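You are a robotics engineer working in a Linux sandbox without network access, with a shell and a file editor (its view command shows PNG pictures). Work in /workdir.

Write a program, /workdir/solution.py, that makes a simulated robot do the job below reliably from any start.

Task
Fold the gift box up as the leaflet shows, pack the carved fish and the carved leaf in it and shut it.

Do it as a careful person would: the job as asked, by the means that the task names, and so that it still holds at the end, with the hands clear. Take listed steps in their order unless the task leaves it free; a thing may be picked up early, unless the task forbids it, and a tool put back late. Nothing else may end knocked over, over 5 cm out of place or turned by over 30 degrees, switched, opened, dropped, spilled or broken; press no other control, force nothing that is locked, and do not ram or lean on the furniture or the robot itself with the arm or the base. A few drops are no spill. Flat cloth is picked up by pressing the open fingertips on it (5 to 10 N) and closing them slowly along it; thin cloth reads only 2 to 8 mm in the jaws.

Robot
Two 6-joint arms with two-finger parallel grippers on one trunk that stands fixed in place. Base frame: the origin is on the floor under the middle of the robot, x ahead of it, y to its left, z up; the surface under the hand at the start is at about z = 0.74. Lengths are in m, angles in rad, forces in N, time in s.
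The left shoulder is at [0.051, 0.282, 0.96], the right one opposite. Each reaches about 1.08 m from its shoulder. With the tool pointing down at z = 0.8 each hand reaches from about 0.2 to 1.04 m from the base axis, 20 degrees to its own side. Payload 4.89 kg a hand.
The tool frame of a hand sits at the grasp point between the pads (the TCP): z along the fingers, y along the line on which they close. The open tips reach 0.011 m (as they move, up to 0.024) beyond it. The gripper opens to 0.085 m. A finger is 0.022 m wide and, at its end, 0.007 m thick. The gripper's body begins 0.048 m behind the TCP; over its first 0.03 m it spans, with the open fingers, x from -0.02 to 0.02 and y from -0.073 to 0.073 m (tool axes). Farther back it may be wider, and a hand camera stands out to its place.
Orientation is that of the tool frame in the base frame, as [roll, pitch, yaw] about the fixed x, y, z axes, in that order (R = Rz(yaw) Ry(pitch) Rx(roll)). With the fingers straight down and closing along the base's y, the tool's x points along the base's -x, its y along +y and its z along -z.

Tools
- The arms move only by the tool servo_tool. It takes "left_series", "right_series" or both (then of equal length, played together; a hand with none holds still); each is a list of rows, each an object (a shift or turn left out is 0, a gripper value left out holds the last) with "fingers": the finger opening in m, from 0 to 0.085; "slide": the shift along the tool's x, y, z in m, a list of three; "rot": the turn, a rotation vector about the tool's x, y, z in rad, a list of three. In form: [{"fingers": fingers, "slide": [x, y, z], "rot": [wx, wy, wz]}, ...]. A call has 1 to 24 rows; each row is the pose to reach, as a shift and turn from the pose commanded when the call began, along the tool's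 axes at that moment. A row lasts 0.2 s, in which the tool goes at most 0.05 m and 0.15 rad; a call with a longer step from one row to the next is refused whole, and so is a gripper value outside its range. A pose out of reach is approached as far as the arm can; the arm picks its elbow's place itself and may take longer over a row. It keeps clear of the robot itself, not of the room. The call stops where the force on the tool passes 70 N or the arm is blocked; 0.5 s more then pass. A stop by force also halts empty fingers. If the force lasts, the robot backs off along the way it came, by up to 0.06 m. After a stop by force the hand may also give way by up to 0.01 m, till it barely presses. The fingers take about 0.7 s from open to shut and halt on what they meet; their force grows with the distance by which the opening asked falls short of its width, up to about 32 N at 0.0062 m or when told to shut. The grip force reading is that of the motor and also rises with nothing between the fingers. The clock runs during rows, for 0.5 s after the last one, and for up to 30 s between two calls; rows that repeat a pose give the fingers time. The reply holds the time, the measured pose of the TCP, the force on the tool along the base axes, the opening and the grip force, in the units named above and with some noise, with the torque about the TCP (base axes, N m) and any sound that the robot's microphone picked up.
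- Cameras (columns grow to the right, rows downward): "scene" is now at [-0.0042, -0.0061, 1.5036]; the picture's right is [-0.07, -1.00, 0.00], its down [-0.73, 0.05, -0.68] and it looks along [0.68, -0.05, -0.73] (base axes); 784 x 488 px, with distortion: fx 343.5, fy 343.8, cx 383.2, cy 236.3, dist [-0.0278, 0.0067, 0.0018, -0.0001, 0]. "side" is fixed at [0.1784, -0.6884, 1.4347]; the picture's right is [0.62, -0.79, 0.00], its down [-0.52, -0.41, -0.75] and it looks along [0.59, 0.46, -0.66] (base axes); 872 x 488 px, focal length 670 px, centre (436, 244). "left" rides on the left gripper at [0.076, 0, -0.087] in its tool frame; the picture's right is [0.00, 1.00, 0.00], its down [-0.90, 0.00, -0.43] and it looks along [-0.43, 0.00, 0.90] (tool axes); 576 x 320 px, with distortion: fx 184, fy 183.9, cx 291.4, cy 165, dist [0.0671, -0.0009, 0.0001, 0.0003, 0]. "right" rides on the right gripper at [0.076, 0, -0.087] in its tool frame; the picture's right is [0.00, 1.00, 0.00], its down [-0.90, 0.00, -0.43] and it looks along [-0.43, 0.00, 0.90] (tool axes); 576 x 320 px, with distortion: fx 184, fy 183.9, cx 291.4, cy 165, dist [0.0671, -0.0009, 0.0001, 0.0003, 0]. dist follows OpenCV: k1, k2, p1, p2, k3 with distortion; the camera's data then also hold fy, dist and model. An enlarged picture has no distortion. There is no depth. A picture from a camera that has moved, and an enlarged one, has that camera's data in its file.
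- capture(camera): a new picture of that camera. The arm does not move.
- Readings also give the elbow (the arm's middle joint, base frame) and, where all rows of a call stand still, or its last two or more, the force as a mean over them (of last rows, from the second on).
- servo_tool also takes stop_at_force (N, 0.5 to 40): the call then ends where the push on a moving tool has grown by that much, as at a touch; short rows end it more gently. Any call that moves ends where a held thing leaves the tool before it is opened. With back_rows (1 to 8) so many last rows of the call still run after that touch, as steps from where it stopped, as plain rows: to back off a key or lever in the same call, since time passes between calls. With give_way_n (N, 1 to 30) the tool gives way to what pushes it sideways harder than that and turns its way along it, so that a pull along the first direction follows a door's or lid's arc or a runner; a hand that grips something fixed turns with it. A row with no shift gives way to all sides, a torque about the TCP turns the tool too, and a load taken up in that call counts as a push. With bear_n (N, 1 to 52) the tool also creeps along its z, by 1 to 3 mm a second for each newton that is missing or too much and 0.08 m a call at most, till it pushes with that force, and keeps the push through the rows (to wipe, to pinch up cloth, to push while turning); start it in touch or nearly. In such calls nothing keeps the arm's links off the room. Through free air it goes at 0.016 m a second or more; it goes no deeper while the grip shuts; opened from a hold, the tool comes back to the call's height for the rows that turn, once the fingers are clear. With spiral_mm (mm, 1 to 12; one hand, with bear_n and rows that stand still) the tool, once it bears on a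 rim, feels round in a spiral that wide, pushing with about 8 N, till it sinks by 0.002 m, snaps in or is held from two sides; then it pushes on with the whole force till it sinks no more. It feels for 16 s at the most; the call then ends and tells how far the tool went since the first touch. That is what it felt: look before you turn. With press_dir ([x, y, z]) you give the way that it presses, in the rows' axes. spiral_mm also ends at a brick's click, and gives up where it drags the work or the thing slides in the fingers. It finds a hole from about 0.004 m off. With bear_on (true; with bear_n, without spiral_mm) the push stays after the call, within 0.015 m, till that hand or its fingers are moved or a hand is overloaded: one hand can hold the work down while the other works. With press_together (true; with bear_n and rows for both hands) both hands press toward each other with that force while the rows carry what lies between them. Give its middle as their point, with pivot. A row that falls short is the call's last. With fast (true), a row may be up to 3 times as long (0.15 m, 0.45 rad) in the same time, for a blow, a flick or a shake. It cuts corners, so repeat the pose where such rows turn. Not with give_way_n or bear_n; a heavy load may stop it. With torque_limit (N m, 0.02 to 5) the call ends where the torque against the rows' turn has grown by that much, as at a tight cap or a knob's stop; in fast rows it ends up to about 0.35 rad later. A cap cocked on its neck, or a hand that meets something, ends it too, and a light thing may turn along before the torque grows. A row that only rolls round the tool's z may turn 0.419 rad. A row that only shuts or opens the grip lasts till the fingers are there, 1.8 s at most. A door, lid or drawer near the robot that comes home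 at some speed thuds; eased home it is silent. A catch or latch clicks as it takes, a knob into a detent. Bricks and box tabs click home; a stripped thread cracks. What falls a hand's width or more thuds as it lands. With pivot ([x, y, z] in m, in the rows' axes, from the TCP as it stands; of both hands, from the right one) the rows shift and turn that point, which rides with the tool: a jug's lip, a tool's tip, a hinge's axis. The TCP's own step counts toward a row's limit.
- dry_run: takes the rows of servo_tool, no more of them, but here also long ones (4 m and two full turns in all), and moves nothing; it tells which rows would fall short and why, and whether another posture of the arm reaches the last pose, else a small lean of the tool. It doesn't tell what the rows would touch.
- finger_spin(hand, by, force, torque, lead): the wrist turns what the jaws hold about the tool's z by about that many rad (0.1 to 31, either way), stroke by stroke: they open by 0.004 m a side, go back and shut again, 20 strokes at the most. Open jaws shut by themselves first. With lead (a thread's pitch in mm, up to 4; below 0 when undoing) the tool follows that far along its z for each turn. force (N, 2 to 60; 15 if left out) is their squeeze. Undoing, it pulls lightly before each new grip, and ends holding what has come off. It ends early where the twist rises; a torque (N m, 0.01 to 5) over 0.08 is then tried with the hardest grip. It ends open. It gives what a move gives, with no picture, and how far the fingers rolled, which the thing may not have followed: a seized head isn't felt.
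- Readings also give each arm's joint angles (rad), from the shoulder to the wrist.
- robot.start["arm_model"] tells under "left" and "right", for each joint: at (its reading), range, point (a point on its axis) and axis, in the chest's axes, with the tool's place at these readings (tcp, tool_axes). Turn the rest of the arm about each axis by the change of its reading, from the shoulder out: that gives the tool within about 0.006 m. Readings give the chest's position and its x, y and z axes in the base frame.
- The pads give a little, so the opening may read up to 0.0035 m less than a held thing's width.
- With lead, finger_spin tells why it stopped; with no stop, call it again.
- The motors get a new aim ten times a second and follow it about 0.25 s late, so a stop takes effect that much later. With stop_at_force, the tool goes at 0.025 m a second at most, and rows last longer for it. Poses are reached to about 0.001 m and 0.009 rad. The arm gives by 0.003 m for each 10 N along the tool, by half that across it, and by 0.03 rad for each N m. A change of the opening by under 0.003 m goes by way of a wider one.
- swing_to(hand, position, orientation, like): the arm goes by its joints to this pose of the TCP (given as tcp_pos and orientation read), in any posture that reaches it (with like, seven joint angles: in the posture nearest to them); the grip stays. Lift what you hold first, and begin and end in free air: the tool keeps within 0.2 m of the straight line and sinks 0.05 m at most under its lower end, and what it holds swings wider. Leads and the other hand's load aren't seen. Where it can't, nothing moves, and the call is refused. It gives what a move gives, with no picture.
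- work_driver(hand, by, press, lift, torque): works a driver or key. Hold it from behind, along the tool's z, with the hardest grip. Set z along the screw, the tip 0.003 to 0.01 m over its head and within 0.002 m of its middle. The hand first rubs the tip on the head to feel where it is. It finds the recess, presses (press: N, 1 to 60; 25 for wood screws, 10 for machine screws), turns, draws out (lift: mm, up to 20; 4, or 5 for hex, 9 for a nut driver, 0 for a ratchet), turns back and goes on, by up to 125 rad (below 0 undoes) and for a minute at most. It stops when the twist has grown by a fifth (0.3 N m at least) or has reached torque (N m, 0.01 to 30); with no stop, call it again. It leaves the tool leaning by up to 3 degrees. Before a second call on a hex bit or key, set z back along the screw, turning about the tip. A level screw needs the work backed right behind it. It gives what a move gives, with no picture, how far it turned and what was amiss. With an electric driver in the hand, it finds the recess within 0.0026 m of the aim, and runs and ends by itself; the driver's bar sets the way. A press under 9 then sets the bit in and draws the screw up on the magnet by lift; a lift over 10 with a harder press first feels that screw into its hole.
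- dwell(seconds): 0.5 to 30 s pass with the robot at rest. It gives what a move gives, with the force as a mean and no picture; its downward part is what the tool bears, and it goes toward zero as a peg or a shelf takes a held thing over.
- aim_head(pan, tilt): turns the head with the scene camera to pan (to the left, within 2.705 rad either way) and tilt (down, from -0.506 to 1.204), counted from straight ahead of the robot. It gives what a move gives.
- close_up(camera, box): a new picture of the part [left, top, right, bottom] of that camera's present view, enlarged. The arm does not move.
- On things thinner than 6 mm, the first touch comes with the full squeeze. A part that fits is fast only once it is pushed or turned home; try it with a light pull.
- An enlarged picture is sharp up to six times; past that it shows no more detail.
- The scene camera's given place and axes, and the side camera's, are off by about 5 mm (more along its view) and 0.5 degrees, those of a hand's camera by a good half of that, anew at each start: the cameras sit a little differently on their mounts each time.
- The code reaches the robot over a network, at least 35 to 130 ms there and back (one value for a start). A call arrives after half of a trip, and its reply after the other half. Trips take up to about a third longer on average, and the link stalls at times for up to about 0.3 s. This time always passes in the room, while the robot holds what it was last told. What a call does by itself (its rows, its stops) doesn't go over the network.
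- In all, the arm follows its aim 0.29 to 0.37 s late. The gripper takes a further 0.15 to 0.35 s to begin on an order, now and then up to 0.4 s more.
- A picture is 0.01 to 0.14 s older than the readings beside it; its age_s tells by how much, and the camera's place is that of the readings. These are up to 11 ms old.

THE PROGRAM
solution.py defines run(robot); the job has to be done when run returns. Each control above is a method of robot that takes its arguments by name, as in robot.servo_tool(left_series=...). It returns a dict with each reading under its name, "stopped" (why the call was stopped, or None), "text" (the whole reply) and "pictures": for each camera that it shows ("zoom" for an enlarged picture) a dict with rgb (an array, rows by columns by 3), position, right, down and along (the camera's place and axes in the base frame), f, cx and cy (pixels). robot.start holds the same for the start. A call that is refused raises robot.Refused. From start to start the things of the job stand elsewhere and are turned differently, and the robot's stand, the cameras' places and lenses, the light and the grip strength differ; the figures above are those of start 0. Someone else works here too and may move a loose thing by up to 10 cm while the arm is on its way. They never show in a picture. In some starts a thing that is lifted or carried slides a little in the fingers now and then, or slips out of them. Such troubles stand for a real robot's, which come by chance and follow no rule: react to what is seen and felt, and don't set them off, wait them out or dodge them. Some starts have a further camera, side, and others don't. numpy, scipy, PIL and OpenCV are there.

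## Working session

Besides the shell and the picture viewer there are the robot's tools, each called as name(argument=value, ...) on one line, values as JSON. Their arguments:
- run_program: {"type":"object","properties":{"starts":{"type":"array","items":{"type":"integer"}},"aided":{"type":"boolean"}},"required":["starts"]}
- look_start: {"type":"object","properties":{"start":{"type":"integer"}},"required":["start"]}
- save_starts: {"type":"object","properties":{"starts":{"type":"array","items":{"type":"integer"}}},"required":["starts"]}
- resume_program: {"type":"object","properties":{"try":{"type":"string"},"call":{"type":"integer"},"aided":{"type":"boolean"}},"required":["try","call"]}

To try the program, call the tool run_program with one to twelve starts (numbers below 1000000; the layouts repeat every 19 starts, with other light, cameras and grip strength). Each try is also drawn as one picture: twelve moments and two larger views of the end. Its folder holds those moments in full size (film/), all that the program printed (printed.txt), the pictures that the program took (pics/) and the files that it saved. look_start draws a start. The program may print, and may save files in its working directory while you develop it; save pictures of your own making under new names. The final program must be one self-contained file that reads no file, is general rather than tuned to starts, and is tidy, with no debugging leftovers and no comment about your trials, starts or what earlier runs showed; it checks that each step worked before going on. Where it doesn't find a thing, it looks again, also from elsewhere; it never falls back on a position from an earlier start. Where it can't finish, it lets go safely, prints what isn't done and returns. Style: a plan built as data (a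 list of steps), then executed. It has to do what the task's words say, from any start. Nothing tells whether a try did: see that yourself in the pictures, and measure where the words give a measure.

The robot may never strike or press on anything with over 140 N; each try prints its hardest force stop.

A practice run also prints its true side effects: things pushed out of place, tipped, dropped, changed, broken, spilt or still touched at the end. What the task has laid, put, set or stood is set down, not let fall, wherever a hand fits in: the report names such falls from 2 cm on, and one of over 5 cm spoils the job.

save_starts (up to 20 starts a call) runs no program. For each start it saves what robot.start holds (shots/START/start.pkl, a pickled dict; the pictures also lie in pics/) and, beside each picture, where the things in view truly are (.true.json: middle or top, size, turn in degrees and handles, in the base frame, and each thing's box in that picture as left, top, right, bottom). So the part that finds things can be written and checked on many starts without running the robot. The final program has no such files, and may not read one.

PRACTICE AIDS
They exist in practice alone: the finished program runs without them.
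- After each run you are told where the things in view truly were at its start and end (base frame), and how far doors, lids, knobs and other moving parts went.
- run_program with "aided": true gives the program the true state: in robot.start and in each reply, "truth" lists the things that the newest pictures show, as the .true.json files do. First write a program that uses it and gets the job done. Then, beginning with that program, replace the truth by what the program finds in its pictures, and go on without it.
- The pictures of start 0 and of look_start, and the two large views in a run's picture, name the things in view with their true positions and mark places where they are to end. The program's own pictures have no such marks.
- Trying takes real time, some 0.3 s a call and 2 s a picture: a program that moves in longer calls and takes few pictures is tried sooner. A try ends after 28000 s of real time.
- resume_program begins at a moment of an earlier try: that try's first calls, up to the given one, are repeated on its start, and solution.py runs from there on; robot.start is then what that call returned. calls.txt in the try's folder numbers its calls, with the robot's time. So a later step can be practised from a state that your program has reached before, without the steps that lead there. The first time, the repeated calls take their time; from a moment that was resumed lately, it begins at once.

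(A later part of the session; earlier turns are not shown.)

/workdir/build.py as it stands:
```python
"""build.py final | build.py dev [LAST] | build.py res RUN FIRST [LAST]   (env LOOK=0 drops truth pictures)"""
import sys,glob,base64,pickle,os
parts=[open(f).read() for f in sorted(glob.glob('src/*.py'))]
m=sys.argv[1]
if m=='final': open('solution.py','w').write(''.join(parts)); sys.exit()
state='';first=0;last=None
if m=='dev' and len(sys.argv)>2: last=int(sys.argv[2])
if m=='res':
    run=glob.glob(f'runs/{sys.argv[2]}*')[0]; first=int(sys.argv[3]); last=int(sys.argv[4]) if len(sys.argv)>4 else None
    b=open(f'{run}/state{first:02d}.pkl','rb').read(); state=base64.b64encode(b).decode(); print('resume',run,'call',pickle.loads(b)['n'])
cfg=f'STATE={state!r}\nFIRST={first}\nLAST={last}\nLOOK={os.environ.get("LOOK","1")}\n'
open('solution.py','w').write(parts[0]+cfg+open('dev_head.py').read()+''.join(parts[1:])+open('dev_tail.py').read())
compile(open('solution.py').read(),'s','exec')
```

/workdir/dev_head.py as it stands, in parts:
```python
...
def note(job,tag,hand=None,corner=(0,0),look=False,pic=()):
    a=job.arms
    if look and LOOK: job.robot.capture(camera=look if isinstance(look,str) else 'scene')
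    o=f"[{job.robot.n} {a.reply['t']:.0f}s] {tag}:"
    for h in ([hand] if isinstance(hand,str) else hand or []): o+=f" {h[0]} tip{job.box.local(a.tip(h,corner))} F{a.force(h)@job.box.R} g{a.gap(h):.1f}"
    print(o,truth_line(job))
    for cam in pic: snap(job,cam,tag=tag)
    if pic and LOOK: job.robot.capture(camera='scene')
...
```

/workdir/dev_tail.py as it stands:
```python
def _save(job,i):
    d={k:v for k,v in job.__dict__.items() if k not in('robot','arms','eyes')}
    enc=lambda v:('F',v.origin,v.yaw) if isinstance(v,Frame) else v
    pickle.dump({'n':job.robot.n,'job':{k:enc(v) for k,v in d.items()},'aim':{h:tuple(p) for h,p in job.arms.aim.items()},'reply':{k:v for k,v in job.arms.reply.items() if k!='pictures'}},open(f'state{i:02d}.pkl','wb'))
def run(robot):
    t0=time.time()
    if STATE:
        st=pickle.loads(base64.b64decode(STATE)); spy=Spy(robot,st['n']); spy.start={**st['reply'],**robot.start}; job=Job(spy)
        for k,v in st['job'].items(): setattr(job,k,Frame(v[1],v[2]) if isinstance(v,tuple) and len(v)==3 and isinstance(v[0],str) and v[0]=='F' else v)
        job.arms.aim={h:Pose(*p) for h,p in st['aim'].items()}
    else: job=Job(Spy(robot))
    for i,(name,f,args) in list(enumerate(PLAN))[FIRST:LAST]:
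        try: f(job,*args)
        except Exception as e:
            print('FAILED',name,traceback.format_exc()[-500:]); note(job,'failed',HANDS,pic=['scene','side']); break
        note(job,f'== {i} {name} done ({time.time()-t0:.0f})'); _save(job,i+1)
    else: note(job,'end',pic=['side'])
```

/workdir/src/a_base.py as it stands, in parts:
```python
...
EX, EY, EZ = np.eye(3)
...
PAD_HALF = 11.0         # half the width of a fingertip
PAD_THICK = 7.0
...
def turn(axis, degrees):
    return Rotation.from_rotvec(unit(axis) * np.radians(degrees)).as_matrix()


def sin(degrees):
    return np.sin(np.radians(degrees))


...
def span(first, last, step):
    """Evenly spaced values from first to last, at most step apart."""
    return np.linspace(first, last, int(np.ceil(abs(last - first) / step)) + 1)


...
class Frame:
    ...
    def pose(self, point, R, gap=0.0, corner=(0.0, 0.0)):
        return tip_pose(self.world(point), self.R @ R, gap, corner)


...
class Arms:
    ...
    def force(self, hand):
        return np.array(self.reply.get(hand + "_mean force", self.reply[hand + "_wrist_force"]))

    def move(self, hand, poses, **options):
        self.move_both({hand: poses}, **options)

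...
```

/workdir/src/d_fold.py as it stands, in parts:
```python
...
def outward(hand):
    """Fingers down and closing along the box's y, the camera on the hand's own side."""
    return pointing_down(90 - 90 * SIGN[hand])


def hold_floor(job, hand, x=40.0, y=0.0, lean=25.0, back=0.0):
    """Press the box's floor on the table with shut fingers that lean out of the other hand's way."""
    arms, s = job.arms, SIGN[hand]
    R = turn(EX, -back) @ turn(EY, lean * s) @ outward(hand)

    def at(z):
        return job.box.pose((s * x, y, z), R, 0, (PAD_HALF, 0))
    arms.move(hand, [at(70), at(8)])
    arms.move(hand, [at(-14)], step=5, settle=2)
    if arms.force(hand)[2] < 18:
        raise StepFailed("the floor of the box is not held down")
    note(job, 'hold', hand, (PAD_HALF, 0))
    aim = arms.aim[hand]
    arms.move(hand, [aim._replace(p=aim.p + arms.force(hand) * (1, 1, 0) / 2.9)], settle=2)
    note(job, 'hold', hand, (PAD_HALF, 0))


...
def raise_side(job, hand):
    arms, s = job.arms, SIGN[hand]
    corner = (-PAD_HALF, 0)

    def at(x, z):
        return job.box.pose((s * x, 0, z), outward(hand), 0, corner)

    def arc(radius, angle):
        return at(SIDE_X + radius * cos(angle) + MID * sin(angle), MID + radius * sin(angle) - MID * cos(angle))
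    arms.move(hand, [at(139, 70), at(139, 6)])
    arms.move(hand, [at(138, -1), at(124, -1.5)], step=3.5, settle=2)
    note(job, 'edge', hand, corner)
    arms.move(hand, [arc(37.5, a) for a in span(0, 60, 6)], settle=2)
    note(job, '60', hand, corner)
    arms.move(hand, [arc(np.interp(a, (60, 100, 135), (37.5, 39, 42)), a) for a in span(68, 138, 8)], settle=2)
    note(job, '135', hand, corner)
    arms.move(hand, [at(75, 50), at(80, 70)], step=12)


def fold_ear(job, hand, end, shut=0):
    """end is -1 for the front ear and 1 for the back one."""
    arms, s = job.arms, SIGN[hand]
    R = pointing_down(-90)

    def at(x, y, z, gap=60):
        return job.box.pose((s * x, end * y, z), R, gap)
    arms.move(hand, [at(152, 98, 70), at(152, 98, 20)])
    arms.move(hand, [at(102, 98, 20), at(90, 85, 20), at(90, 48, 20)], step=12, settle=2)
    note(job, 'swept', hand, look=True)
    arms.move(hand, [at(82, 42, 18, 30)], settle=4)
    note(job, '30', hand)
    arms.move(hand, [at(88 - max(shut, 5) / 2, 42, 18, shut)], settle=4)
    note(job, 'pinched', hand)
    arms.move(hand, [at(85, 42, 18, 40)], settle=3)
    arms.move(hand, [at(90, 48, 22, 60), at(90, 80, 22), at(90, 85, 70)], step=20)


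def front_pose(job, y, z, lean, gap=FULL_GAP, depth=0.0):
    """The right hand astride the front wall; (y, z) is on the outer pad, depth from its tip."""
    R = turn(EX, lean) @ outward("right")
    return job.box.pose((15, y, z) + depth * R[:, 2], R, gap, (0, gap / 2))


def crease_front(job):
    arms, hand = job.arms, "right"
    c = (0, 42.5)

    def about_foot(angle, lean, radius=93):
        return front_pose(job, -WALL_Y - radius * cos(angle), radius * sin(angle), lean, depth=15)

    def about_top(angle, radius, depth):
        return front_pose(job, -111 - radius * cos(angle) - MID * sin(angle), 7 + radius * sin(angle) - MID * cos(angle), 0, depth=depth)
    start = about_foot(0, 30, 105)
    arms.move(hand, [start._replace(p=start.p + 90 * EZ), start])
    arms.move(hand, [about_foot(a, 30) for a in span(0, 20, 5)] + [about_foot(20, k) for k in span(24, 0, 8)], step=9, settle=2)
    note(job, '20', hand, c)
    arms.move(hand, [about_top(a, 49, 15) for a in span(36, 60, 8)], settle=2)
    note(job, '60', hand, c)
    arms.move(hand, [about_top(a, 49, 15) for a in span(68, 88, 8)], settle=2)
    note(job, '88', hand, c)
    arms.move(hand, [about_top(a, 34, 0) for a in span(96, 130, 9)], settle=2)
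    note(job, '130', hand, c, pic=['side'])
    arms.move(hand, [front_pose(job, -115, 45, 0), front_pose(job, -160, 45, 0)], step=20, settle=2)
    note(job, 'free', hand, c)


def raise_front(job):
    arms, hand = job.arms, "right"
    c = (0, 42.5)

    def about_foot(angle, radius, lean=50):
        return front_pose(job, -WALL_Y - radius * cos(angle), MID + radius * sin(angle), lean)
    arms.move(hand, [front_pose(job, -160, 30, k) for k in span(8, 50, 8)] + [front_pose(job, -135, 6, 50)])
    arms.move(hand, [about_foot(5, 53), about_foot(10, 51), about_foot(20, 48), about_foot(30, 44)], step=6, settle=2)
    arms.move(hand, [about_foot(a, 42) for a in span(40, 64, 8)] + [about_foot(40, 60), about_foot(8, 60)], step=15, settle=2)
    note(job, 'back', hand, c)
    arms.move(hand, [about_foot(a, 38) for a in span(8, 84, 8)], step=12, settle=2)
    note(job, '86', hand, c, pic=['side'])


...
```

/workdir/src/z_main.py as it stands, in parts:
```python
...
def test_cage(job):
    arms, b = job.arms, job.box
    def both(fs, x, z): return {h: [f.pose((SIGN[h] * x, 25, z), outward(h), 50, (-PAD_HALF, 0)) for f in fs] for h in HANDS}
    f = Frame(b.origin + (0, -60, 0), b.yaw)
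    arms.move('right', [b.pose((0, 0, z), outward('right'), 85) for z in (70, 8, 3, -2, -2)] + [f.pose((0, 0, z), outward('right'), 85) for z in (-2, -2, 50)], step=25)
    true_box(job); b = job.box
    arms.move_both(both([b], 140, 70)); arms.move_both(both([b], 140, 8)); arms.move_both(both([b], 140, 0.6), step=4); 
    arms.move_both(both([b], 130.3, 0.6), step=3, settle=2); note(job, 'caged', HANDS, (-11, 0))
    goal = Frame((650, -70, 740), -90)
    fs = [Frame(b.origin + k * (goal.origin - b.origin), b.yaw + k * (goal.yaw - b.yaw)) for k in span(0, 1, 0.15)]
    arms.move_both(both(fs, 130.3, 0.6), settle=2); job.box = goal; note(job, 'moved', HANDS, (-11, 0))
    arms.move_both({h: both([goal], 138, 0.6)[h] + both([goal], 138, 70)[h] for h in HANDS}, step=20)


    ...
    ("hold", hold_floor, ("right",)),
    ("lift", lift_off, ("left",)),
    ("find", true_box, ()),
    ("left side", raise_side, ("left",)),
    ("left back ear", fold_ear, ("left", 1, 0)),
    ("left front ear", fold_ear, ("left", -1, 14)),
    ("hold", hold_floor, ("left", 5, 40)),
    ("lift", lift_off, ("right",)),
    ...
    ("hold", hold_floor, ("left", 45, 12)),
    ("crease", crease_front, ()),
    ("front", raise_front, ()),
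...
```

```bash
cd /workdir && grep -h -E "(LS|RS)1[3-9][0-9]" runs/*/log.txt runs/*/printed.txt | cut -c1-200 | head -20
```

```text
[7 19s] 135: r tip[57.6  0.6 31.4] F[3.1 0.  1. ] g0.0 box[-1  0  1] 0/0 RS134
[18 38s] 135: r tip[56.9 -0.4 31.7] F[ 3.1 -0.1  1.1] g0.1 box[-2  1  1] 0/0 RS134
[26 58s] 135: l tip[-57.3   0.4  30.4] F[-4.9 -0.2  2.2] g0.0 box[1 3 1] 1/0 LS136 RS69 LFE-3 LBE-3
[15 34s] 135: r tip[56.4  0.2 31.6] F[ 3.6 -0.7  1.3] g0.0 box[-2  0  1] 0/0 RS135
[24 55s] 135: l tip[-57.4   0.5  31.3] F[-3.4 -0.7  1.5] g0.0 box[1 1 1] 0/0 LS135 RS69
```

```bash
cd /workdir && python3 - <<'E'
s=open('src/d_fold.py').read()
s=s.replace('''    note(job, '135', hand, corner)
''','''    note(job, '135', hand, corner)
    for a in (146, 154, 162, 170, 178, 186):
        arms.move(hand, [arc(42, a)], step=3, settle=2)
        note(job, f'{a}', hand, corner)
        if np.linalg.norm(arms.force(hand)) > 35: break
    note(job, 'max', pic=['side', hand])
''')
open('src/d_fold.py','w').write(s)
E
python3 build.py res 012 4 5
```

```text
resume runs/012_start18 call 11
```

resume_program(try="runs/012_start18", call=11, aided=true)

```text
start 18: the program ran to its end; ended at 46 s after 17 calls; force stops 0; side effects: gift box is still touched; picture: runs/015_start18/film.png
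truly, at the start (base frame, m): gift box middle [0.725, 0.017, 0.741], turned -83.0 degrees; carved fish middle [0.627, 0.278, 0.758], turned -104.0 degrees; gift box inside top [0.726, 0.018, 0.743], turned -83.0 degrees; carved leaf middle [0.709, 0.258, 0.758], turned -104.0 degrees; order board middle [0.668, 0.267, 0.744], turned -104.0 degrees; duster middle [0.686, 0.499, 0.758], its own corners [[0.747, 0.561, 0.741], [0.788, 0.443, 0.753], [0.56, 0.438, 0.741], [0.644, 0.606, 0.741]], 34% lying open; gift box left side middle [0.711, 0.126, 0.741], turned to 0.0 degrees (shut 90.0, open 0.0); gift box right front ear middle [0.647, -0.102, 0.741], turned to -0.0 degrees (shut 90.0, open 0.0); orange t-shirt middle [0.891, 0.477, 0.783], its own corners (two of the hem, then the upper outer ends) [[0.9, 0.383, 0.744], [0.874, 0.487, 0.742], [1.019, 0.397, 0.752], [0.825, 0.412, 0.741]], the middle of its top edge [0.924, 0.587, 0.744], 12% lying open; gift box left front ear middle [0.62, 0.114, 0.741], turned to -0.0 degrees (shut 90.0, open 0.0); gift box inner wall middle [0.585, 0.0, 0.741], turned to 0.0 degrees (shut 90.0, open 0.0); gift box wall top middle [0.61, 0.003, 0.741], turned to -0.0 degrees (shut 90.0, open 0.0); gift box left back ear middle [0.799, 0.136, 0.741], turned to 0.0 degrees (shut 90.0, open 0.0); gift box front wall middle [0.636, 0.006, 0.741], turned to -0.0 degrees (shut 90.0, open 0.0); gift box right side middle [0.738, -0.091, 0.741], turned to 0.0 degrees (shut 90.0, open 0.0); gift box left lid wing middle [0.887, 0.137, 0.741], turned to 0.0 degrees (shut 90.0, open 0.0)
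truly, at the end (base frame, m): gift box middle [0.656, -0.068, 0.741], turned -90.0 degrees; carved fish middle [0.627, 0.278, 0.758], turned -104.0 degrees; gift box inside top [0.657, -0.068, 0.743], turned -90.0 degrees; carved leaf middle [0.709, 0.258, 0.758], turned -104.0 degrees; gift box right side middle [0.656, -0.153, 0.764], turned to 94.5 degrees (shut 90.0, open 0.0); gift box left side middle [0.655, 0.041, 0.742], turned to 0.1 degrees (shut 90.0, open 0.0); gift box back wall middle [0.745, -0.068, 0.742], turned to 0.2 degrees (shut 90.0, open 0.0); gift box front wall middle [0.566, -0.068, 0.742], turned to 0.0 degrees (shut 90.0, open 0.0); gift box right front ear middle [0.572, -0.172, 0.765], turned to -42.7 degrees (shut 90.0, open 0.0); gift box right back ear middle [0.738, -0.17, 0.765], turned to -42.7 degrees (shut 90.0, open 0.0); gift box left back ear middle [0.744, 0.041, 0.742], turned to 0.4 degrees (shut 90.0, open 0.0); gift box left front ear middle [0.563, 0.041, 0.742], turned to 0.1 degrees (shut 90.0, open 0.0); gift box wall top middle [0.54, -0.069, 0.742], turned to -0.0 degrees (shut 90.0, open 0.0); gift box inner wall middle [0.515, -0.069, 0.742], turned to -0.0 degrees (shut 90.0, open 0.0); gift box lid middle [0.829, -0.067, 0.742], turned to -0.0 degrees (shut 90.0, open 0.0); gift box left lid wing middle [0.831, 0.031, 0.742], turned to 0.0 degrees (shut 90.0, open 0.0)
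truly, parts that move: gift box left side turns from 90 (shut) to 0 (open) degrees: 0 at the start, 0 to 0.3 on the way, 0.1 at the end; gift box right front ear turns from 90 (shut) to 0 (open) degrees: -0 at the start, -78.9 to 0.1 on the way, -42.7 at the end; gift box left front ear turns from 90 (shut) to 0 (open) degrees: -0 at the start, -0 to 0.1 on the way, 0.1 at the end; gift box inner wall turns from 90 (shut) to 0 (open) degrees: 0 at the start, 0 to 0 on the way, -0 at the end; gift box wall top turns from 90 (shut) to 0 (open) degrees: -0 at the start, -0 to -0 on the way, -0 at the end; gift box left back ear turns from 90 (shut) to 0 (open) degrees: 0 at the start, 0 to 0.4 on the way, 0.4 at the end; gift box front wall turns from 90 (shut) to 0 (open) degrees: -0 at the start, -0 to 0.1 on the way, 0 at the end; gift box right side turns from 90 (shut) to 0 (open) degrees: 0 at the start, 0 to 162.2 on the way, 94.5 at the end
```

```bash
cd /workdir && ./L
```

```text
14:41:39
runs/015_start18
[13 28s] edge: r tip[129.9   0.3  -0.1] F[17.  -1.3  2.6] g0.0 box[-1  0  1] 0/0 
[14 31s] 60: r tip[109.8   0.2  37.8] F[11.7 -2.9 11. ] g0.0 box[-2  0  1] 0/0 RS57
[15 34s] 135: r tip[56.9  0.2 31.6] F[ 2.9 -0.1  1.3] g0.0 box[-2  0  1] 0/0 RS134
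[16 36s] 146: r tip[53.8  0.1 28.6] F[ 6.2 -1.4  5.3] g0.0 box[-2  0  1] 0/0 RS140 RFE-11 RBE-11
[17 37s] 154: r tip[50.8  0.  25.1] F[ 7.  -3.  10.5] g0.0 box[-2  0  1] 0/0 RS146 RFE-26 RBE-26
[18 39s] 162: r tip[47.9  0.1 20.1] F[ 7.8 -3.  12.5] g0.0 box[-2  0  1] 0/0 RS154 RFE-54 RBE-54
[19 40s] 170: r tip[46.1  0.2 16.1] F[ 6.9 -3.4 12.8] g0.0 box[-2  0  1] 0/0 RS160 RFE-76 RBE-76
[20 42s] 178: r tip[45.7  0.4 15.3] F[ 9.4 -6.8 22.5] g0.0 box[-2  0  1] 0/0 RS162 RFE-79 RBE-79
[21 43s] 186: r tip[45.8  0.3 14.5] F[10.7 -7.8 34.3] g0.0 box[-2  0  1] 0/0 RS162 RFE-79 RBE-79
[21 43s] max: box[-2  0  1] 0/0 RS162 RFE-79 RBE-79
[26 46s] == 4 right side done (42): box[-2  1  1] 0/0 RS95 RFE-43 RBE-43
[26 46s] end: box[-2  1  1] 0/0 RS95 RFE-43 RBE-43
```

```bash
cd /workdir
python3 - <<'E'
s=open('src/d_fold.py').read()
i=s.index("    note(job, '135', hand, corner)"); j=s.index("    arms.move(hand, [at(75, 50)")
s=s[:i]+'''    arms.move(hand, [arc(42, a) for a in span(144, 164, 5)], settle=2)
    note(job, 'flat', hand, corner)
'''+s[j:]
s=s.replace("arms.move(hand, [at(75, 50), at(80, 70)], step=12)","arms.move(hand, [arc(42, 140), arc(44, 115), at(75, 50), at(80, 70)], step=12)")
s=s.replace("at(152, 98, 70), at(152, 98, 20)","at(162, 98, 70), at(162, 98, 20)")
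s=s.replace("note(job, 'swept', hand, look=True)","note(job, 'swept', hand, look=hand=='right' and end==1)")
i=s.index("    arms.move(hand, [front_pose(job, -160, 30, k)"); j=s.index("    note(job, '86'")
s=s[:i]+'''    arms.move(hand, [front_pose(job, -160, 30, k) for k in span(8, 50, 8)] + [front_pose(job, -130, -8, 50), about_foot(-12, 42)])
    arms.move(hand, [about_foot(a, 39) for a in span(-4, 84, 8)], settle=2)
'''+s[j:]
s=s.replace("note(job, '130', hand, c, pic=['side'])","note(job, '130', hand, c)")
open('src/d_fold.py','w').write(s)
s=open('src/z_main.py').read()
s=s.replace("(650, -70, 740)","(616, -70, 740)").replace('("left", 5, 40)','("left", 25, 20)').replace('''    ("lift", lift_off, ("left",)),
    ("hold", hold_floor, ("left", 45, 12)),
''','')
open('src/z_main.py','w').write(s)
E
python3 build.py dev
```

```text
(no output)
```

run_program(starts=[18], aided=true)

```text
start 18: the program ran to its end; ended at 150 s after 72 calls; force stops 0; side effects: gift box is still touched; gift box front is still touched; picture: runs/016_start18/film.png
truly, at the start (base frame, m): gift box middle [0.725, 0.017, 0.741], turned -83.0 degrees; carved fish middle [0.627, 0.278, 0.758], turned -104.0 degrees; gift box inside top [0.726, 0.018, 0.743], turned -83.0 degrees; carved leaf middle [0.709, 0.258, 0.758], turned -104.0 degrees; order board middle [0.668, 0.267, 0.744], turned -104.0 degrees; duster middle [0.686, 0.499, 0.758], its own corners [[0.747, 0.561, 0.741], [0.788, 0.443, 0.753], [0.56, 0.438, 0.741], [0.644, 0.606, 0.741]], 34% lying open; gift box left side middle [0.711, 0.126, 0.741], turned to 0.0 degrees (shut 90.0, open 0.0); gift box right front ear middle [0.647, -0.102, 0.741], turned to -0.0 degrees (shut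 90.0, open 0.0); orange t-shirt middle [0.891, 0.477, 0.783], its own corners (two of the hem, then the upper outer ends) [[0.9, 0.383, 0.744], [0.874, 0.487, 0.742], [1.019, 0.397, 0.752], [0.825, 0.412, 0.741]], the middle of its top edge [0.924, 0.587, 0.744], 12% lying open; gift box left front ear middle [0.62, 0.114, 0.741], turned to -0.0 degrees (shut 90.0, open 0.0); gift box inner wall middle [0.585, 0.0, 0.741], turned to 0.0 degrees (shut 90.0, open 0.0); gift box wall top middle [0.61, 0.003, 0.741], turned to -0.0 degrees (shut 90.0, open 0.0); gift box left back ear middle [0.799, 0.136, 0.741], turned to 0.0 degrees (shut 90.0, open 0.0); gift box front wall middle [0.636, 0.006, 0.741], turned to -0.0 degrees (shut 90.0, open 0.0); gift box right side middle [0.738, -0.091, 0.741], turned to 0.0 degrees (shut 90.0, open 0.0); gift box left lid wing middle [0.887, 0.137, 0.741], turned to 0.0 degrees (shut 90.0, open 0.0)
truly, at the end (base frame, m): gift box middle [0.63, -0.07, 0.741], turned -89.0 degrees; carved fish middle [0.627, 0.278, 0.758], turned -104.0 degrees; gift box inside top [0.632, -0.07, 0.743], turned -89.0 degrees; carved leaf middle [0.709, 0.258, 0.758], turned -104.0 degrees; gift box inner wall middle [0.568, -0.071, 0.811], turned to -1.4 degrees (shut 90.0, open 0.0); gift box wall top middle [0.556, -0.071, 0.788], turned to 42.6 degrees (shut 90.0, open 0.0); gift box front wall middle [0.559, -0.071, 0.764], turned to 77.2 degrees (shut 90.0, open 0.0); gift box right front ear middle [0.566, -0.135, 0.77], turned to 85.8 degrees (shut 90.0, open 0.0); gift box left back ear middle [0.692, -0.001, 0.769], turned to 91.5 degrees (shut 90.0, open 0.0); gift box left side middle [0.629, 0.022, 0.763], turned to 75.8 degrees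 (shut 90.0, open 0.0); gift box back wall middle [0.72, -0.068, 0.742], turned to 0.0 degrees (shut 90.0, open 0.0); gift box left front ear middle [0.564, -0.007, 0.77], turned to 86.6 degrees (shut 90.0, open 0.0); gift box right back ear middle [0.695, -0.136, 0.769], turned to 90.8 degrees (shut 90.0, open 0.0); gift box right side middle [0.632, -0.162, 0.763], turned to 75.9 degrees (shut 90.0, open 0.0); gift box lid middle [0.804, -0.067, 0.742], turned to -0.0 degrees (shut 90.0, open 0.0); gift box left lid wing middle [0.805, 0.032, 0.742], turned to 0.1 degrees (shut 90.0, open 0.0)
truly, parts that move: gift box left side turns from 90 (shut) to 0 (open) degrees: 0 at the start, -0.1 to 154.8 on the way, 75.8 at the end; gift box right front ear turns from 90 (shut) to 0 (open) degrees: -0 at the start, -52.6 to 162 on the way, 85.8 at the end; gift box left front ear turns from 90 (shut) to 0 (open) degrees: -0 at the start, -55.3 to 162.4 on the way, 86.6 at the end; gift box inner wall turns from 90 (shut) to 0 (open) degrees: 0 at the start, -2 to 14.6 on the way, -1.4 at the end; gift box wall top turns from 90 (shut) to 0 (open) degrees: -0 at the start, -0 to 108.7 on the way, 42.6 at the end; gift box left back ear turns from 90 (shut) to 0 (open) degrees: 0 at the start, -55.2 to 172 on the way, 91.5 at the end; gift box front wall turns from 90 (shut) to 0 (open) degrees: -0 at the start, -0 to 82.6 on the way, 77.2 at the end; gift box right side turns from 90 (shut) to 0 (open) degrees: 0 at the start, -0.1 to 153.9 on the way, 75.9 at the end
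```

```bash
cd /workdir && ./L | grep -v -E "hold|edge|60:|30:|lift|find"
```

```text
14:48:29
runs/016_start18
[6 14s] caged: l tip[-131.1   25.5    1.1] F[-3.1  0.5 -0.1] g50.3 r tip[131.3  24.9   0.4] F[ 2.9 -0.3  0.1] g50.5 box[0 0 1] 0/0 
[7 16s] moved: l tip[-131.2   25.2    0.2] F[-5.2 -0.2  0.7] g50.3 r tip[131.8  25.1   0.1] F[ 5.5 -0.1  0.7] g50.5 box[0 7 2] 0/0 
[8 18s] == 1 drag done (21): box[0 7 2] 0/0 
[16 37s] flat: r tip[48.   0.8 20.5] F[10.  -4.  17.5] g0.0 box[-2  0  1] 0/0 RS154 RFE-53 RBE-52
[17 39s] == 4 right side done (53): box[-2  0  1] 0/0 RS81 RFE-28 RBE-28
[26 60s] flat: l tip[-48.    0.5  19.6] F[-12.7  -5.6  16.5] g0.1 box[2 1 1] 0/0 LS155 RS81 LFE-55 RFE-28 LBE-55 RBE-28
[27 62s] == 8 left side done (99): box[2 1 1] 0/0 LS81 RS81 LFE-30 RFE-28 LBE-30 RBE-28
[29 69s] swept: l tip[-89.5  49.3  20.2] F[-0.1  0.5  0.5] g60.8 box[2 1 1] 0/0 LS81 RS80 LFE-30 RFE-28 LBE135 RBE-28
[31 72s] pinched: l tip[-82.9  42.5  17.1] F[ 4.3 -0.1  0.2] g7.4 box[2 1 1] 0/0 LS89 RS80 LFE-30 RFE-28 LBE172 RBE-28
[33 76s] == 9 left back ear done (124): box[2 1 1] 0/0 LS76 RS80 LFE-30 RFE-28 LBE92 RBE-28
[35 81s] swept: l tip[-89.6 -47.3  19.5] F[ 0.5 -0.6  0.5] g60.2 box[2 1 1] 0/0 LS82 RS80 LFE135 RFE-28 LBE92 RBE-28
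[37 85s] pinched: l tip[-80.6 -41.1  17.9] F[-0.3 -0.   0.4] g14.1 box[2 1 1] 0/0 LS88 RS80 LFE162 RFE-28 LBE92 RBE-28
[39 88s] == 10 left front ear done (146): box[2 1 1] 0/0 LS76 RS80 LFE86 RFE-28 LBE92 RBE-28
[46 103s] swept: r tip[89.  48.4 20.6] F[-0.5  0.6  0.1] g60.7 box[2 1 1] 0/0 LS76 RS82 LFE86 RFE-28 LBE92 RBE132
[48 107s] pinched: r tip[85.8 42.4 18.1] F[1.  0.7 0.7] g7.8 box[2 1 1] 0/0 LS76 RS90 LFE86 RFE-28 LBE92 RBE172
[50 110s] == 13 right back ear done (190): box[2 1 1] 0/0 LS76 RS77 LFE86 RFE-28 LBE92 RBE91
[52 116s] swept: r tip[ 89.7 -47.5  19.9] F[-0.2 -0.4  0.1] g60.5 box[2 1 1] 0/0 LS76 RS83 LFE86 RFE131 LBE92 RBE91
[54 119s] pinched: r tip[ 82.1 -41.6  18.5] F[ 1.3  0.8 -0.2] g13.7 box[2 1 1] 0/0 LS76 RS92 LFE86 RFE162 LBE92 RBE91
[56 123s] == 14 right front ear done (206): box[2 1 1] 0/0 LS76 RS76 LFE86 RFE85 LBE92 RBE91
[58 130s] 20: r tip[  14.4 -154.7   16.5] F[-0.4 -3.9 -0.7] g85.2 box[0 0 1] 0/0 LS76 RS76 LFE86 RFE85 LBE92 RBE91 FW12 WT8 IW7
[60 133s] 88: r tip[  14.4 -114.2   41.4] F[ 0.4 -2.9  1.4] g85.0 box[0 1 1] 0/0 LS76 RS76 LFE86 RFE85 LBE92 RBE91 FW10 WT65 IW13
[62 138s] free: r tip[  14.7 -159.3   44.8] F[ 0.1 -0.5 -0.1] g85.0 box[0 1 1] 0/0 LS76 RS76 LFE86 RFE85 LBE92 RBE91 WT55 IW1
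[62 138s] == 16 crease done (224): box[0 1 1] 0/0 LS76 RS76 LFE86 RFE85 LBE92 RBE91 WT55 IW1
[64 144s] 86: r tip[ 14.5 -71.2  41.1] F[ 0.6 -4.7 -1.5] g85.0 box[0 1 1] 0/0 LS76 RS76 LFE87 RFE87 LBE92 RBE91 FW82 WT42 IW-1
[66 144s] == 17 front done (233): box[0 1 1] 0/0 LS76 RS76 LFE87 RFE87 LBE92 RBE91 FW82 WT42 IW-1
[67 147s] narrow: r tip[ 14.7 -71.7  46.4] F[ 0.5 -4.6 12.4] g50.6 box[0 1 1] 0/0 LS76 RS76 LFE86 RFE86 LBE92 RBE91 FW79 WT39 IW-2
[68 149s] lean 28: r tip[ 14.4 -70.8  43.5] F[-0.3 -5.1  8.2] g46.1 box[0 1 1] 0/0 LS76 RS76 LFE87 RFE87 LBE92 RBE91 FW82 WT43
   >> 69 ['stopped in row 4 (right hand): the held thing left the tool; the commanded pose is now the measured one']
FAILED roll a, b, 8)], settle=2)
    ~~~~~~~~~^^^^^^^^^^^^^^^^^^^^^^^^^^^^^^^^^^^^^^^^^^^^^^^^^^^^^^^^^^^^^^^^^^^^^^^^^^
  File "solution.py", line 118, in move
    self.move_both({hand: poses}, **options)
    ~~~~~~~~~~~~~~^^^^^^^^^^^^^^^^^^^^^^^^^^
  File "solution.py", line 133, in move_both
    raise StepFailed("a move was stopped: " + self.reply["stopped"])
<run_path>.StepFailed: a move was stopped: stopped in row 4 (right hand): the held thing left the tool; the commanded pose is now the measured one

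[69 150s] failed: l tip[-16.6  20.6   7.8] F[ 0.  -1.4 32.4] g0.0 r tip[ 14.3 -49.5  46.4] F[ 1.1 -5.8 -2. ] g42.3 box[0 3 2] 1/0 LS76 RS76 LFE88 RFE87 LBE92 RBE91 FW83 WT39 IW-2
```

```bash
cd /workdir && python3 - <<'E'
s=open('src/d_fold.py').read()
s=s.replace("span(144, 164, 5)","span(144, 176 if s>0 else 186, 6)")
s=s.replace("[front_pose(job, -130, -8, 50), about_foot(-12, 42)])","[front_pose(job, -125, -4, 50), about_foot(-7, 44)])")
s=s.replace("[about_foot(a, 39) for a in span(-4, 84, 8)]","[about_foot(a, np.interp(a, (30, 80), (43, 39))) for a in span(0, 84, 8)]")
s=s.replace("span(96, 130, 9)","span(96, 142, 9)")
open('src/d_fold.py','w').write(s)
E
python3 build.py res 016 4
```

```text
resume runs/016_start18 call 11
```

resume_program(try="runs/016_start18", call=11, aided=true)

```text
start 18: the program ran to its end; ended at 153 s after 62 calls; force stops 0; side effects: gift box is still touched; gift box front is still touched; gift box inner is still touched; picture: runs/017_start18/film.png
truly, at the start (base frame, m): gift box middle [0.725, 0.017, 0.741], turned -83.0 degrees; carved fish middle [0.627, 0.278, 0.758], turned -104.0 degrees; gift box inside top [0.726, 0.018, 0.743], turned -83.0 degrees; carved leaf middle [0.709, 0.258, 0.758], turned -104.0 degrees; order board middle [0.668, 0.267, 0.744], turned -104.0 degrees; duster middle [0.686, 0.499, 0.758], its own corners [[0.747, 0.561, 0.741], [0.788, 0.443, 0.753], [0.56, 0.438, 0.741], [0.644, 0.606, 0.741]], 34% lying open; gift box left side middle [0.711, 0.126, 0.741], turned to 0.0 degrees (shut 90.0, open 0.0); gift box right front ear middle [0.647, -0.102, 0.741], turned to -0.0 degrees (shut 90.0, open 0.0); orange t-shirt middle [0.891, 0.477, 0.783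], its own corners (two of the hem, then the upper outer ends) [[0.9, 0.383, 0.744], [0.874, 0.487, 0.742], [1.019, 0.397, 0.752], [0.825, 0.412, 0.741]], the middle of its top edge [0.924, 0.587, 0.744], 12% lying open; gift box left front ear middle [0.62, 0.114, 0.741], turned to -0.0 degrees (shut 90.0, open 0.0); gift box inner wall middle [0.585, 0.0, 0.741], turned to 0.0 degrees (shut 90.0, open 0.0); gift box wall top middle [0.61, 0.003, 0.741], turned to -0.0 degrees (shut 90.0, open 0.0); gift box left back ear middle [0.799, 0.136, 0.741], turned to 0.0 degrees (shut 90.0, open 0.0); gift box front wall middle [0.636, 0.006, 0.741], turned to -0.0 degrees (shut 90.0, open 0.0); gift box right side middle [0.738, -0.091, 0.741], turned to 0.0 degrees (shut 90.0, open 0.0); gift box left lid wing middle [0.887, 0.137, 0.741], turned to 0.0 degrees (shut 90.0, open 0.0)
truly, at the end (base frame, m): gift box middle [0.625, -0.07, 0.741], turned -90.0 degrees; carved fish middle [0.627, 0.278, 0.758], turned -104.0 degrees; gift box inside top [0.627, -0.07, 0.743], turned -90.0 degrees; carved leaf middle [0.709, 0.258, 0.758], turned -104.0 degrees; gift box inner wall middle [0.565, -0.07, 0.809], turned to -1.4 degrees (shut 90.0, open 0.0); gift box wall top middle [0.551, -0.07, 0.788], turned to 48.9 degrees (shut 90.0, open 0.0); gift box front wall middle [0.554, -0.07, 0.764], turned to 77.1 degrees (shut 90.0, open 0.0); gift box left back ear middle [0.687, -0.004, 0.768], turned to 92.2 degrees (shut 90.0, open 0.0); gift box right front ear middle [0.561, -0.133, 0.769], turned to 86.5 degrees (shut 90.0, open 0.0); gift box left side middle [0.625, 0.021, 0.764], turned to 79.5 degrees (shut 90.0, open 0.0); gift box back wall middle [0.715,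 -0.069, 0.741], turned to -0.0 degrees (shut 90.0, open 0.0); gift box left front ear middle [0.561, -0.007, 0.769], turned to 88.1 degrees (shut 90.0, open 0.0); gift box right back ear middle [0.688, -0.135, 0.768], turned to 91.4 degrees (shut 90.0, open 0.0); gift box right side middle [0.626, -0.16, 0.764], turned to 79.3 degrees (shut 90.0, open 0.0); gift box lid middle [0.799, -0.069, 0.741], turned to -0.0 degrees (shut 90.0, open 0.0); gift box left lid wing middle [0.801, 0.03, 0.742], turned to 0.1 degrees (shut 90.0, open 0.0)
truly, parts that move: gift box left side turns from 90 (shut) to 0 (open) degrees: 0 at the start, -0.1 to 162.1 on the way, 79.5 at the end; gift box right front ear turns from 90 (shut) to 0 (open) degrees: -0 at the start, -78.8 to 163.6 on the way, 86.5 at the end; gift box left front ear turns from 90 (shut) to 0 (open) degrees: -0 at the start, -78.9 to 161.6 on the way, 88.1 at the end; gift box inner wall turns from 90 (shut) to 0 (open) degrees: 0 at the start, -2.4 to 14.5 on the way, -1.4 at the end; gift box wall top turns from 90 (shut) to 0 (open) degrees: -0 at the start, -0 to 123.1 on the way, 48.9 at the end; gift box left back ear turns from 90 (shut) to 0 (open) degrees: 0 at the start, -78.9 to 172 on the way, 92.2 at the end; gift box front wall turns from 90 (shut) to 0 (open) degrees: -0 at the start, -0 to 82.2 on the way, 77.1 at the end; gift box right side turns from 90 (shut) to 0 (open) degrees: 0 at the start, -0.1 to 161.3 on the way, 79.3 at the end
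```

```bash
cd /workdir && ./L | grep -v -E "hold|edge|60:| 30:|lift|find|swept|pinched"
```

```text
14:52:48
runs/017_start18
[16 38s] flat: r tip[45.8  0.7 15.4] F[ 7.9 -4.6 22.1] g0.0 box[-2  0  1] 0/0 RS161 RFE-79 RBE-79
[17 40s] == 4 right side done (23): box[-2  0  1] 0/0 RS85 RFE-38 RBE-38
[26 61s] flat: l tip[-45.5   0.9  14.4] F[-12.3  -9.6  34.3] g0.0 box[2 1 1] 0/0 LS162 RS85 LFE-79 RFE-38 LBE-79 RBE-38
[27 64s] == 8 left side done (55): box[2 1 1] 0/0 LS86 RS85 LFE-40 RFE-38 LBE-40 RBE-38
[33 77s] == 9 left back ear done (70): box[2 1 1] 0/0 LS80 RS85 LFE-39 RFE-38 LBE92 RBE-38
[39 90s] == 10 left front ear done (85): box[2 1 1] 0/0 LS80 RS85 LFE88 RFE-38 LBE92 RBE-38
[50 112s] == 13 right back ear done (111): box[2 1 1] 0/0 LS80 RS80 LFE88 RFE-38 LBE92 RBE92
[56 124s] == 14 right front ear done (124): box[2 1 1] 0/0 LS80 RS79 LFE88 RFE86 LBE92 RBE92
[58 131s] 20: r tip[  14.4 -154.9   16.5] F[-0.2 -4.1 -0.2] g85.2 box[0 0 1] 0/0 LS80 RS79 LFE88 RFE86 LBE92 RBE92 FW13 WT8 IW7
[60 135s] 88: r tip[  14.7 -114.8   41.1] F[ 0.7 -2.6  1. ] g85.1 box[0 0 1] 0/0 LS80 RS79 LFE88 RFE86 LBE92 RBE92 FW10 WT65 IW13
[61 137s] 130: r tip[ 14.2 -85.6  29.8] F[-0.  -3.2  1.5] g85.1 box[0 0 1] 0/0 LS80 RS79 LFE88 RFE86 LBE92 RBE92 FW8 WT123 IW10
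[62 140s] free: r tip[  14.7 -159.1   44.8] F[-0.3 -0.2  0.4] g84.9 box[0 0 1] 0/0 LS80 RS79 LFE88 RFE86 LBE92 RBE92 FW1 WT62 IW1
[62 140s] == 16 crease done (139): box[0 0 1] 0/0 LS80 RS79 LFE88 RFE86 LBE92 RBE92 FW1 WT62 IW1
[64 146s] 86: r tip[ 14.4 -71.5  41.9] F[ 0.3 -7.2  0.4] g84.9 box[0 0 1] 0/0 LS80 RS79 LFE88 RFE88 LBE92 RBE92 FW82 WT43 IW-2
[67 146s] == 17 front done (148): box[0 0 1] 0/0 LS80 RS79 LFE88 RFE88 LBE92 RBE92 FW82 WT43 IW-2
[68 149s] narrow: r tip[ 14.9 -72.   45.1] F[ 0.4 -4.9 10.8] g51.5 box[0 0 1] 0/0 LS80 RS79 LFE88 RFE87 LBE92 RBE92 FW78 WT42 IW-2
[69 151s] lean 28: r tip[ 14.4 -71.   42.5] F[-0.3 -6.5  6.2] g46.4 box[0 1 1] 0/0 LS80 RS79 LFE88 RFE88 LBE92 RBE92 FW81 WT44 IW-2
   >> 70 ['stopped in row 4 (right hand): the held thing left the tool; the commanded pose is now the measured one']
FAILED roll a, b, 8)], settle=2)
    ~~~~~~~~~^^^^^^^^^^^^^^^^^^^^^^^^^^^^^^^^^^^^^^^^^^^^^^^^^^^^^^^^^^^^^^^^^^^^^^^^^^
  File "solution.py", line 118, in move
    self.move_both({hand: poses}, **options)
    ~~~~~~~~~~~~~~^^^^^^^^^^^^^^^^^^^^^^^^^^
  File "solution.py", line 133, in move_both
    raise StepFailed("a move was stopped: " + self.reply["stopped"])
<run_path>.StepFailed: a move was stopped: stopped in row 4 (right hand): the held thing left the tool; the commanded pose is now the measured one

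[70 152s] failed: l tip[-16.4  20.    7.5] F[-0.4  0.3 31.5] g0.1 r tip[ 14.4 -50.1  48.3] F[ 1.4 -5.5 -0.2] g52.4 box[0 1 2] 0/0 LS80 RS79 LFE88 RFE87 LBE92 RBE91 FW77 WT46 IW-1
```

```bash
cd /workdir && python3 - <<'E'
s=open('src/d_fold.py').read()
s=s.replace("176 if s>0 else 186","176")
s=s.replace('''    R = turn(EX, -back) @ turn(EY, lean * s) @ outward(hand)

    def at(z):
        return job.box.pose((s * x, y, z), R, 0, (PAD_HALF, 0))''','''    R = turn(EX, -back) @ turn(EY, lean * s) @ outward(hand)
    lowest = -np.sign(R[2, :2].round(3)) * (PAD_HALF, PAD_THICK)

    def at(z):
        return job.box.pose((s * x, y, z), R, 0, lowest)''')
i=s.index("    def at(x, y, z, gap=60):"); j=s.index("def front_pose")
s=s[:i]+'''    def at(x, y, z=18, gap=36):
        return job.box.pose((s * x, end * y, z), R, gap)
    arms.move(hand, [at(164, 98, 70), at(164, 98)])
    arms.move(hand, [at(84, 98), at(74, 85), at(74, 66), at(72.5, 58), at(72.5, 42)], step=12, settle=2)
    note(job, 'swept', hand, look=hand=='right' and end==1)
    arms.move(hand, [at(75, 42, gap=22)] * 2 + [at(79, 42, gap=shut)] * 2 + [at(81, 42, gap=shut)], settle=2)
    note(job, 'pinched', hand)
    arms.move(hand, [at(80, 42, gap=18)] * 3 + [at(76, 42, gap=26)] * 2 + [at(72.5, 42)] * 2)
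    arms.move(hand, [at(72.5, 58), at(74, 80), at(74, 85, 70)], step=20)


'''+s[j:]
s=s.replace("radius * sin(angle), lean, depth=15)","radius * sin(angle), lean, 48, 15)").replace("0, depth=depth)","0, 48, depth)")
s=s.replace("[front_pose(job, -115, 45, 0), front_pose(job, -160, 45, 0)]","[front_pose(job, -112, 42, 0, 48), front_pose(job, -125, 62, 0, 48)]")
s=s.replace("[front_pose(job, -160, 30, k) for k in span(8, 50, 8)] +","[front_pose(job, -125 - 35 * k, 62 - 22 * k, 50 * k) for k in span(0, 1, 0.16)] +")
s=s.replace("span(96, 142, 9)","span(96, 136, 9)")
open('src/d_fold.py','w').write(s)
s=open('src/z_main.py').read()
s=s.replace('''    ("crease"''','''    ("lift", lift_off, ("left",)),
    ("hold", hold_floor, ("left", 0, 32, 0, 35)),
    ("crease"''').replace('("left", 25, 20)','("left", 40, 0)')
open('src/z_main.py','w').write(s)
E
python3 build.py res 017 9
```

```text
resume runs/017_start18 call 27
```

resume_program(try="runs/017_start18", call=27, aided=true)

```text
start 18: the program ran to its end; ended at 123 s after 27 calls; force stops 0; side effects: gift box is still touched; gift box right side is still touched; gift box right front ear is still touched; picture: runs/018_start18/film.png
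truly, at the start (base frame, m): gift box middle [0.725, 0.017, 0.741], turned -83.0 degrees; carved fish middle [0.627, 0.278, 0.758], turned -104.0 degrees; gift box inside top [0.726, 0.018, 0.743], turned -83.0 degrees; carved leaf middle [0.709, 0.258, 0.758], turned -104.0 degrees; order board middle [0.668, 0.267, 0.744], turned -104.0 degrees; duster middle [0.686, 0.499, 0.758], its own corners [[0.747, 0.561, 0.741], [0.788, 0.443, 0.753], [0.56, 0.438, 0.741], [0.644, 0.606, 0.741]], 34% lying open; gift box left side middle [0.711, 0.126, 0.741], turned to 0.0 degrees (shut 90.0, open 0.0); gift box right front ear middle [0.647, -0.102, 0.741], turned to -0.0 degrees (shut 90.0, open 0.0); orange t-shirt middle [0.891, 0.477, 0.783], its own corners (two of the hem, then the upper outer ends) [[0.9, 0.383, 0.744], [0.874, 0.487, 0.742], [1.019, 0.397, 0.752], [0.825, 0.412, 0.741]], the middle of its top edge [0.924, 0.587, 0.744], 12% lying open; gift box left front ear middle [0.62, 0.114, 0.741], turned to -0.0 degrees (shut 90.0, open 0.0); gift box inner wall middle [0.585, 0.0, 0.741], turned to 0.0 degrees (shut 90.0, open 0.0); gift box wall top middle [0.61, 0.003, 0.741], turned to -0.0 degrees (shut 90.0, open 0.0); gift box left back ear middle [0.799, 0.136, 0.741], turned to 0.0 degrees (shut 90.0, open 0.0); gift box front wall middle [0.636, 0.006, 0.741], turned to -0.0 degrees (shut 90.0, open 0.0); gift box right side middle [0.738, -0.091, 0.741], turned to 0.0 degrees (shut 90.0, open 0.0); gift box left lid wing middle [0.887, 0.137, 0.741], turned to 0.0 degrees (shut 90.0, open 0.0)
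truly, at the end (base frame, m): gift box middle [0.624, -0.068, 0.741], turned -89.0 degrees; carved fish middle [0.627, 0.278, 0.758], turned -104.0 degrees; gift box inside top [0.626, -0.068, 0.743], turned -89.0 degrees; carved leaf middle [0.709, 0.258, 0.758], turned -104.0 degrees; gift box right front ear middle [0.588, -0.144, 0.764], turned to 155.8 degrees (shut 90.0, open 0.0); gift box left side middle [0.623, 0.021, 0.764], turned to 83.2 degrees (shut 90.0, open 0.0); gift box right side middle [0.625, -0.155, 0.764], turned to 89.5 degrees (shut 90.0, open 0.0); gift box left front ear middle [0.56, -0.008, 0.767], turned to 89.1 degrees (shut 90.0, open 0.0); gift box left back ear middle [0.686, -0.004, 0.767], turned to 92.4 degrees (shut 90.0, open 0.0); gift box front wall middle [0.535, -0.069, 0.742], turned to 0.0 degrees (shut 90.0, open 0.0); gift box back wall middle [0.714, -0.068, 0.742], turned to 0.1 degrees (shut 90.0, open 0.0); gift box right back ear middle [0.687, -0.129, 0.764], turned to 92.8 degrees (shut 90.0, open 0.0); gift box wall top middle [0.509, -0.07, 0.742], turned to -0.0 degrees (shut 90.0, open 0.0); gift box inner wall middle [0.484, -0.07, 0.742], turned to -0.0 degrees (shut 90.0, open 0.0); gift box lid middle [0.798, -0.067, 0.742], turned to -0.1 degrees (shut 90.0, open 0.0); gift box left lid wing middle [0.799, 0.032, 0.742], turned to 0.1 degrees (shut 90.0, open 0.0)
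truly, parts that move: gift box left side turns from 90 (shut) to 0 (open) degrees: 0 at the start, 0 to 162.1 on the way, 83.2 at the end; gift box right front ear turns from 90 (shut) to 0 (open) degrees: -0 at the start, -78.8 to 162.4 on the way, 155.8 at the end; gift box left front ear turns from 90 (shut) to 0 (open) degrees: -0 at the start, -78.9 to 162.4 on the way, 89.1 at the end; gift box inner wall turns from 90 (shut) to 0 (open) degrees: 0 at the start, 0 to 0 on the way, -0 at the end; gift box wall top turns from 90 (shut) to 0 (open) degrees: -0 at the start, -0 to -0 on the way, -0 at the end; gift box left back ear turns from 90 (shut) to 0 (open) degrees: 0 at the start, -78.9 to 172 on the way, 92.4 at the end; gift box front wall turns from 90 (shut) to 0 (open) degrees: -0 at the start, -0 to -0 on the way, 0 at the end; gift box right side turns from 90 (shut) to 0 (open) degrees: 0 at the start, 0 to 161.3 on the way, 89.5 at the end
```

```bash
cd /workdir && ./L | grep -v -E "edge|60:| 30:|lift|find|pinched"
```

```text
14:57:39
runs/018_start18
[29 73s] swept: l tip[-71.7  43.   17.8] F[0.2 0.1 0.3] g36.0 box[2 1 1] 0/0 LS85 RS85 LFE-40 RFE-38 LBE136 RBE-38
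[32 79s] == 9 left back ear done (19): box[2 1 1] 0/0 LS84 RS85 LFE-39 RFE-38 LBE92 RBE-38
[34 85s] swept: l tip[-72.2 -41.3  18.5] F[ 0.4 -0.1  0.4] g35.5 box[2 1 1] 0/0 LS87 RS85 LFE138 RFE-38 LBE92 RBE-38
[37 92s] == 10 left front ear done (37): box[2 1 1] 0/0 LS83 RS85 LFE89 RFE-38 LBE92 RBE-38
[39 98s] hold: l tip[-39.3   0.6   1.7] F[ -2.7 -11.   34.2] g0.2 box[2 1 1] 0/0 LS83 RS85 LFE89 RFE-38 LBE92 RBE-38
[40 99s] hold: l tip[-39.4   0.6   1.8] F[ 2.8  0.9 32. ] g0.2 box[2 1 1] 0/0 LS83 RS85 LFE89 RFE-38 LBE92 RBE-38
[40 99s] == 11 hold done (46): box[2 1 1] 0/0 LS83 RS85 LFE89 RFE-38 LBE92 RBE-38
[44 108s] swept: r tip[72.2 42.2 18. ] F[-0.2  0.4  0.3] g36.1 box[2 1 1] 0/0 LS83 RS89 LFE89 RFE-38 LBE92 RBE136
[47 114s] == 13 right back ear done (65): box[1 1 1] 1/0 LS83 RS85 LFE89 RFE-38 LBE92 RBE93
[49 120s] swept: r tip[ 72.  -41.2  18. ] F[-0.3 -0.2  0.1] g36.3 box[1 1 1] 1/0 LS83 RS88 LFE89 RFE134 LBE92 RBE93
   >> 50 ['stopped in row 7 (right hand): the held thing left the tool; the commanded pose is now the measured one']
FAILED right front ear    ~~~~~~~~~^^^^^^^^^^^^^^^^^^^^^^^^^^^^^^^^^^^^^^^^^^^^^^^^^^^^^^^^^^^^^^^^^^^^^^^^^^^^^^^^^^^^^^^^^^^^^^^^
  File "solution.py", line 118, in move
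    self.move_both({hand: poses}, **options)
    ~~~~~~~~~~~~~~^^^^^^^^^^^^^^^^^^^^^^^^^^
  File "solution.py", line 133, in move_both
    raise StepFailed("a move was stopped: " + self.reply["stopped"])
<run_path>.StepFailed: a move was stopped: stopped in row 7 (right hand): the held thing left the tool; the commanded pose is now the measured one

[50 122s] failed: l tip[-30.8   0.5   7.2] F[-0.9  0.1 32.7] g0.2 r tip[ 81.6 -41.2  18.4] F[3.5 1.1 2.7] g13.8 box[0 1 1] 1/0 LS83 RS92 LFE89 RFE162 LBE92 RBE93
```

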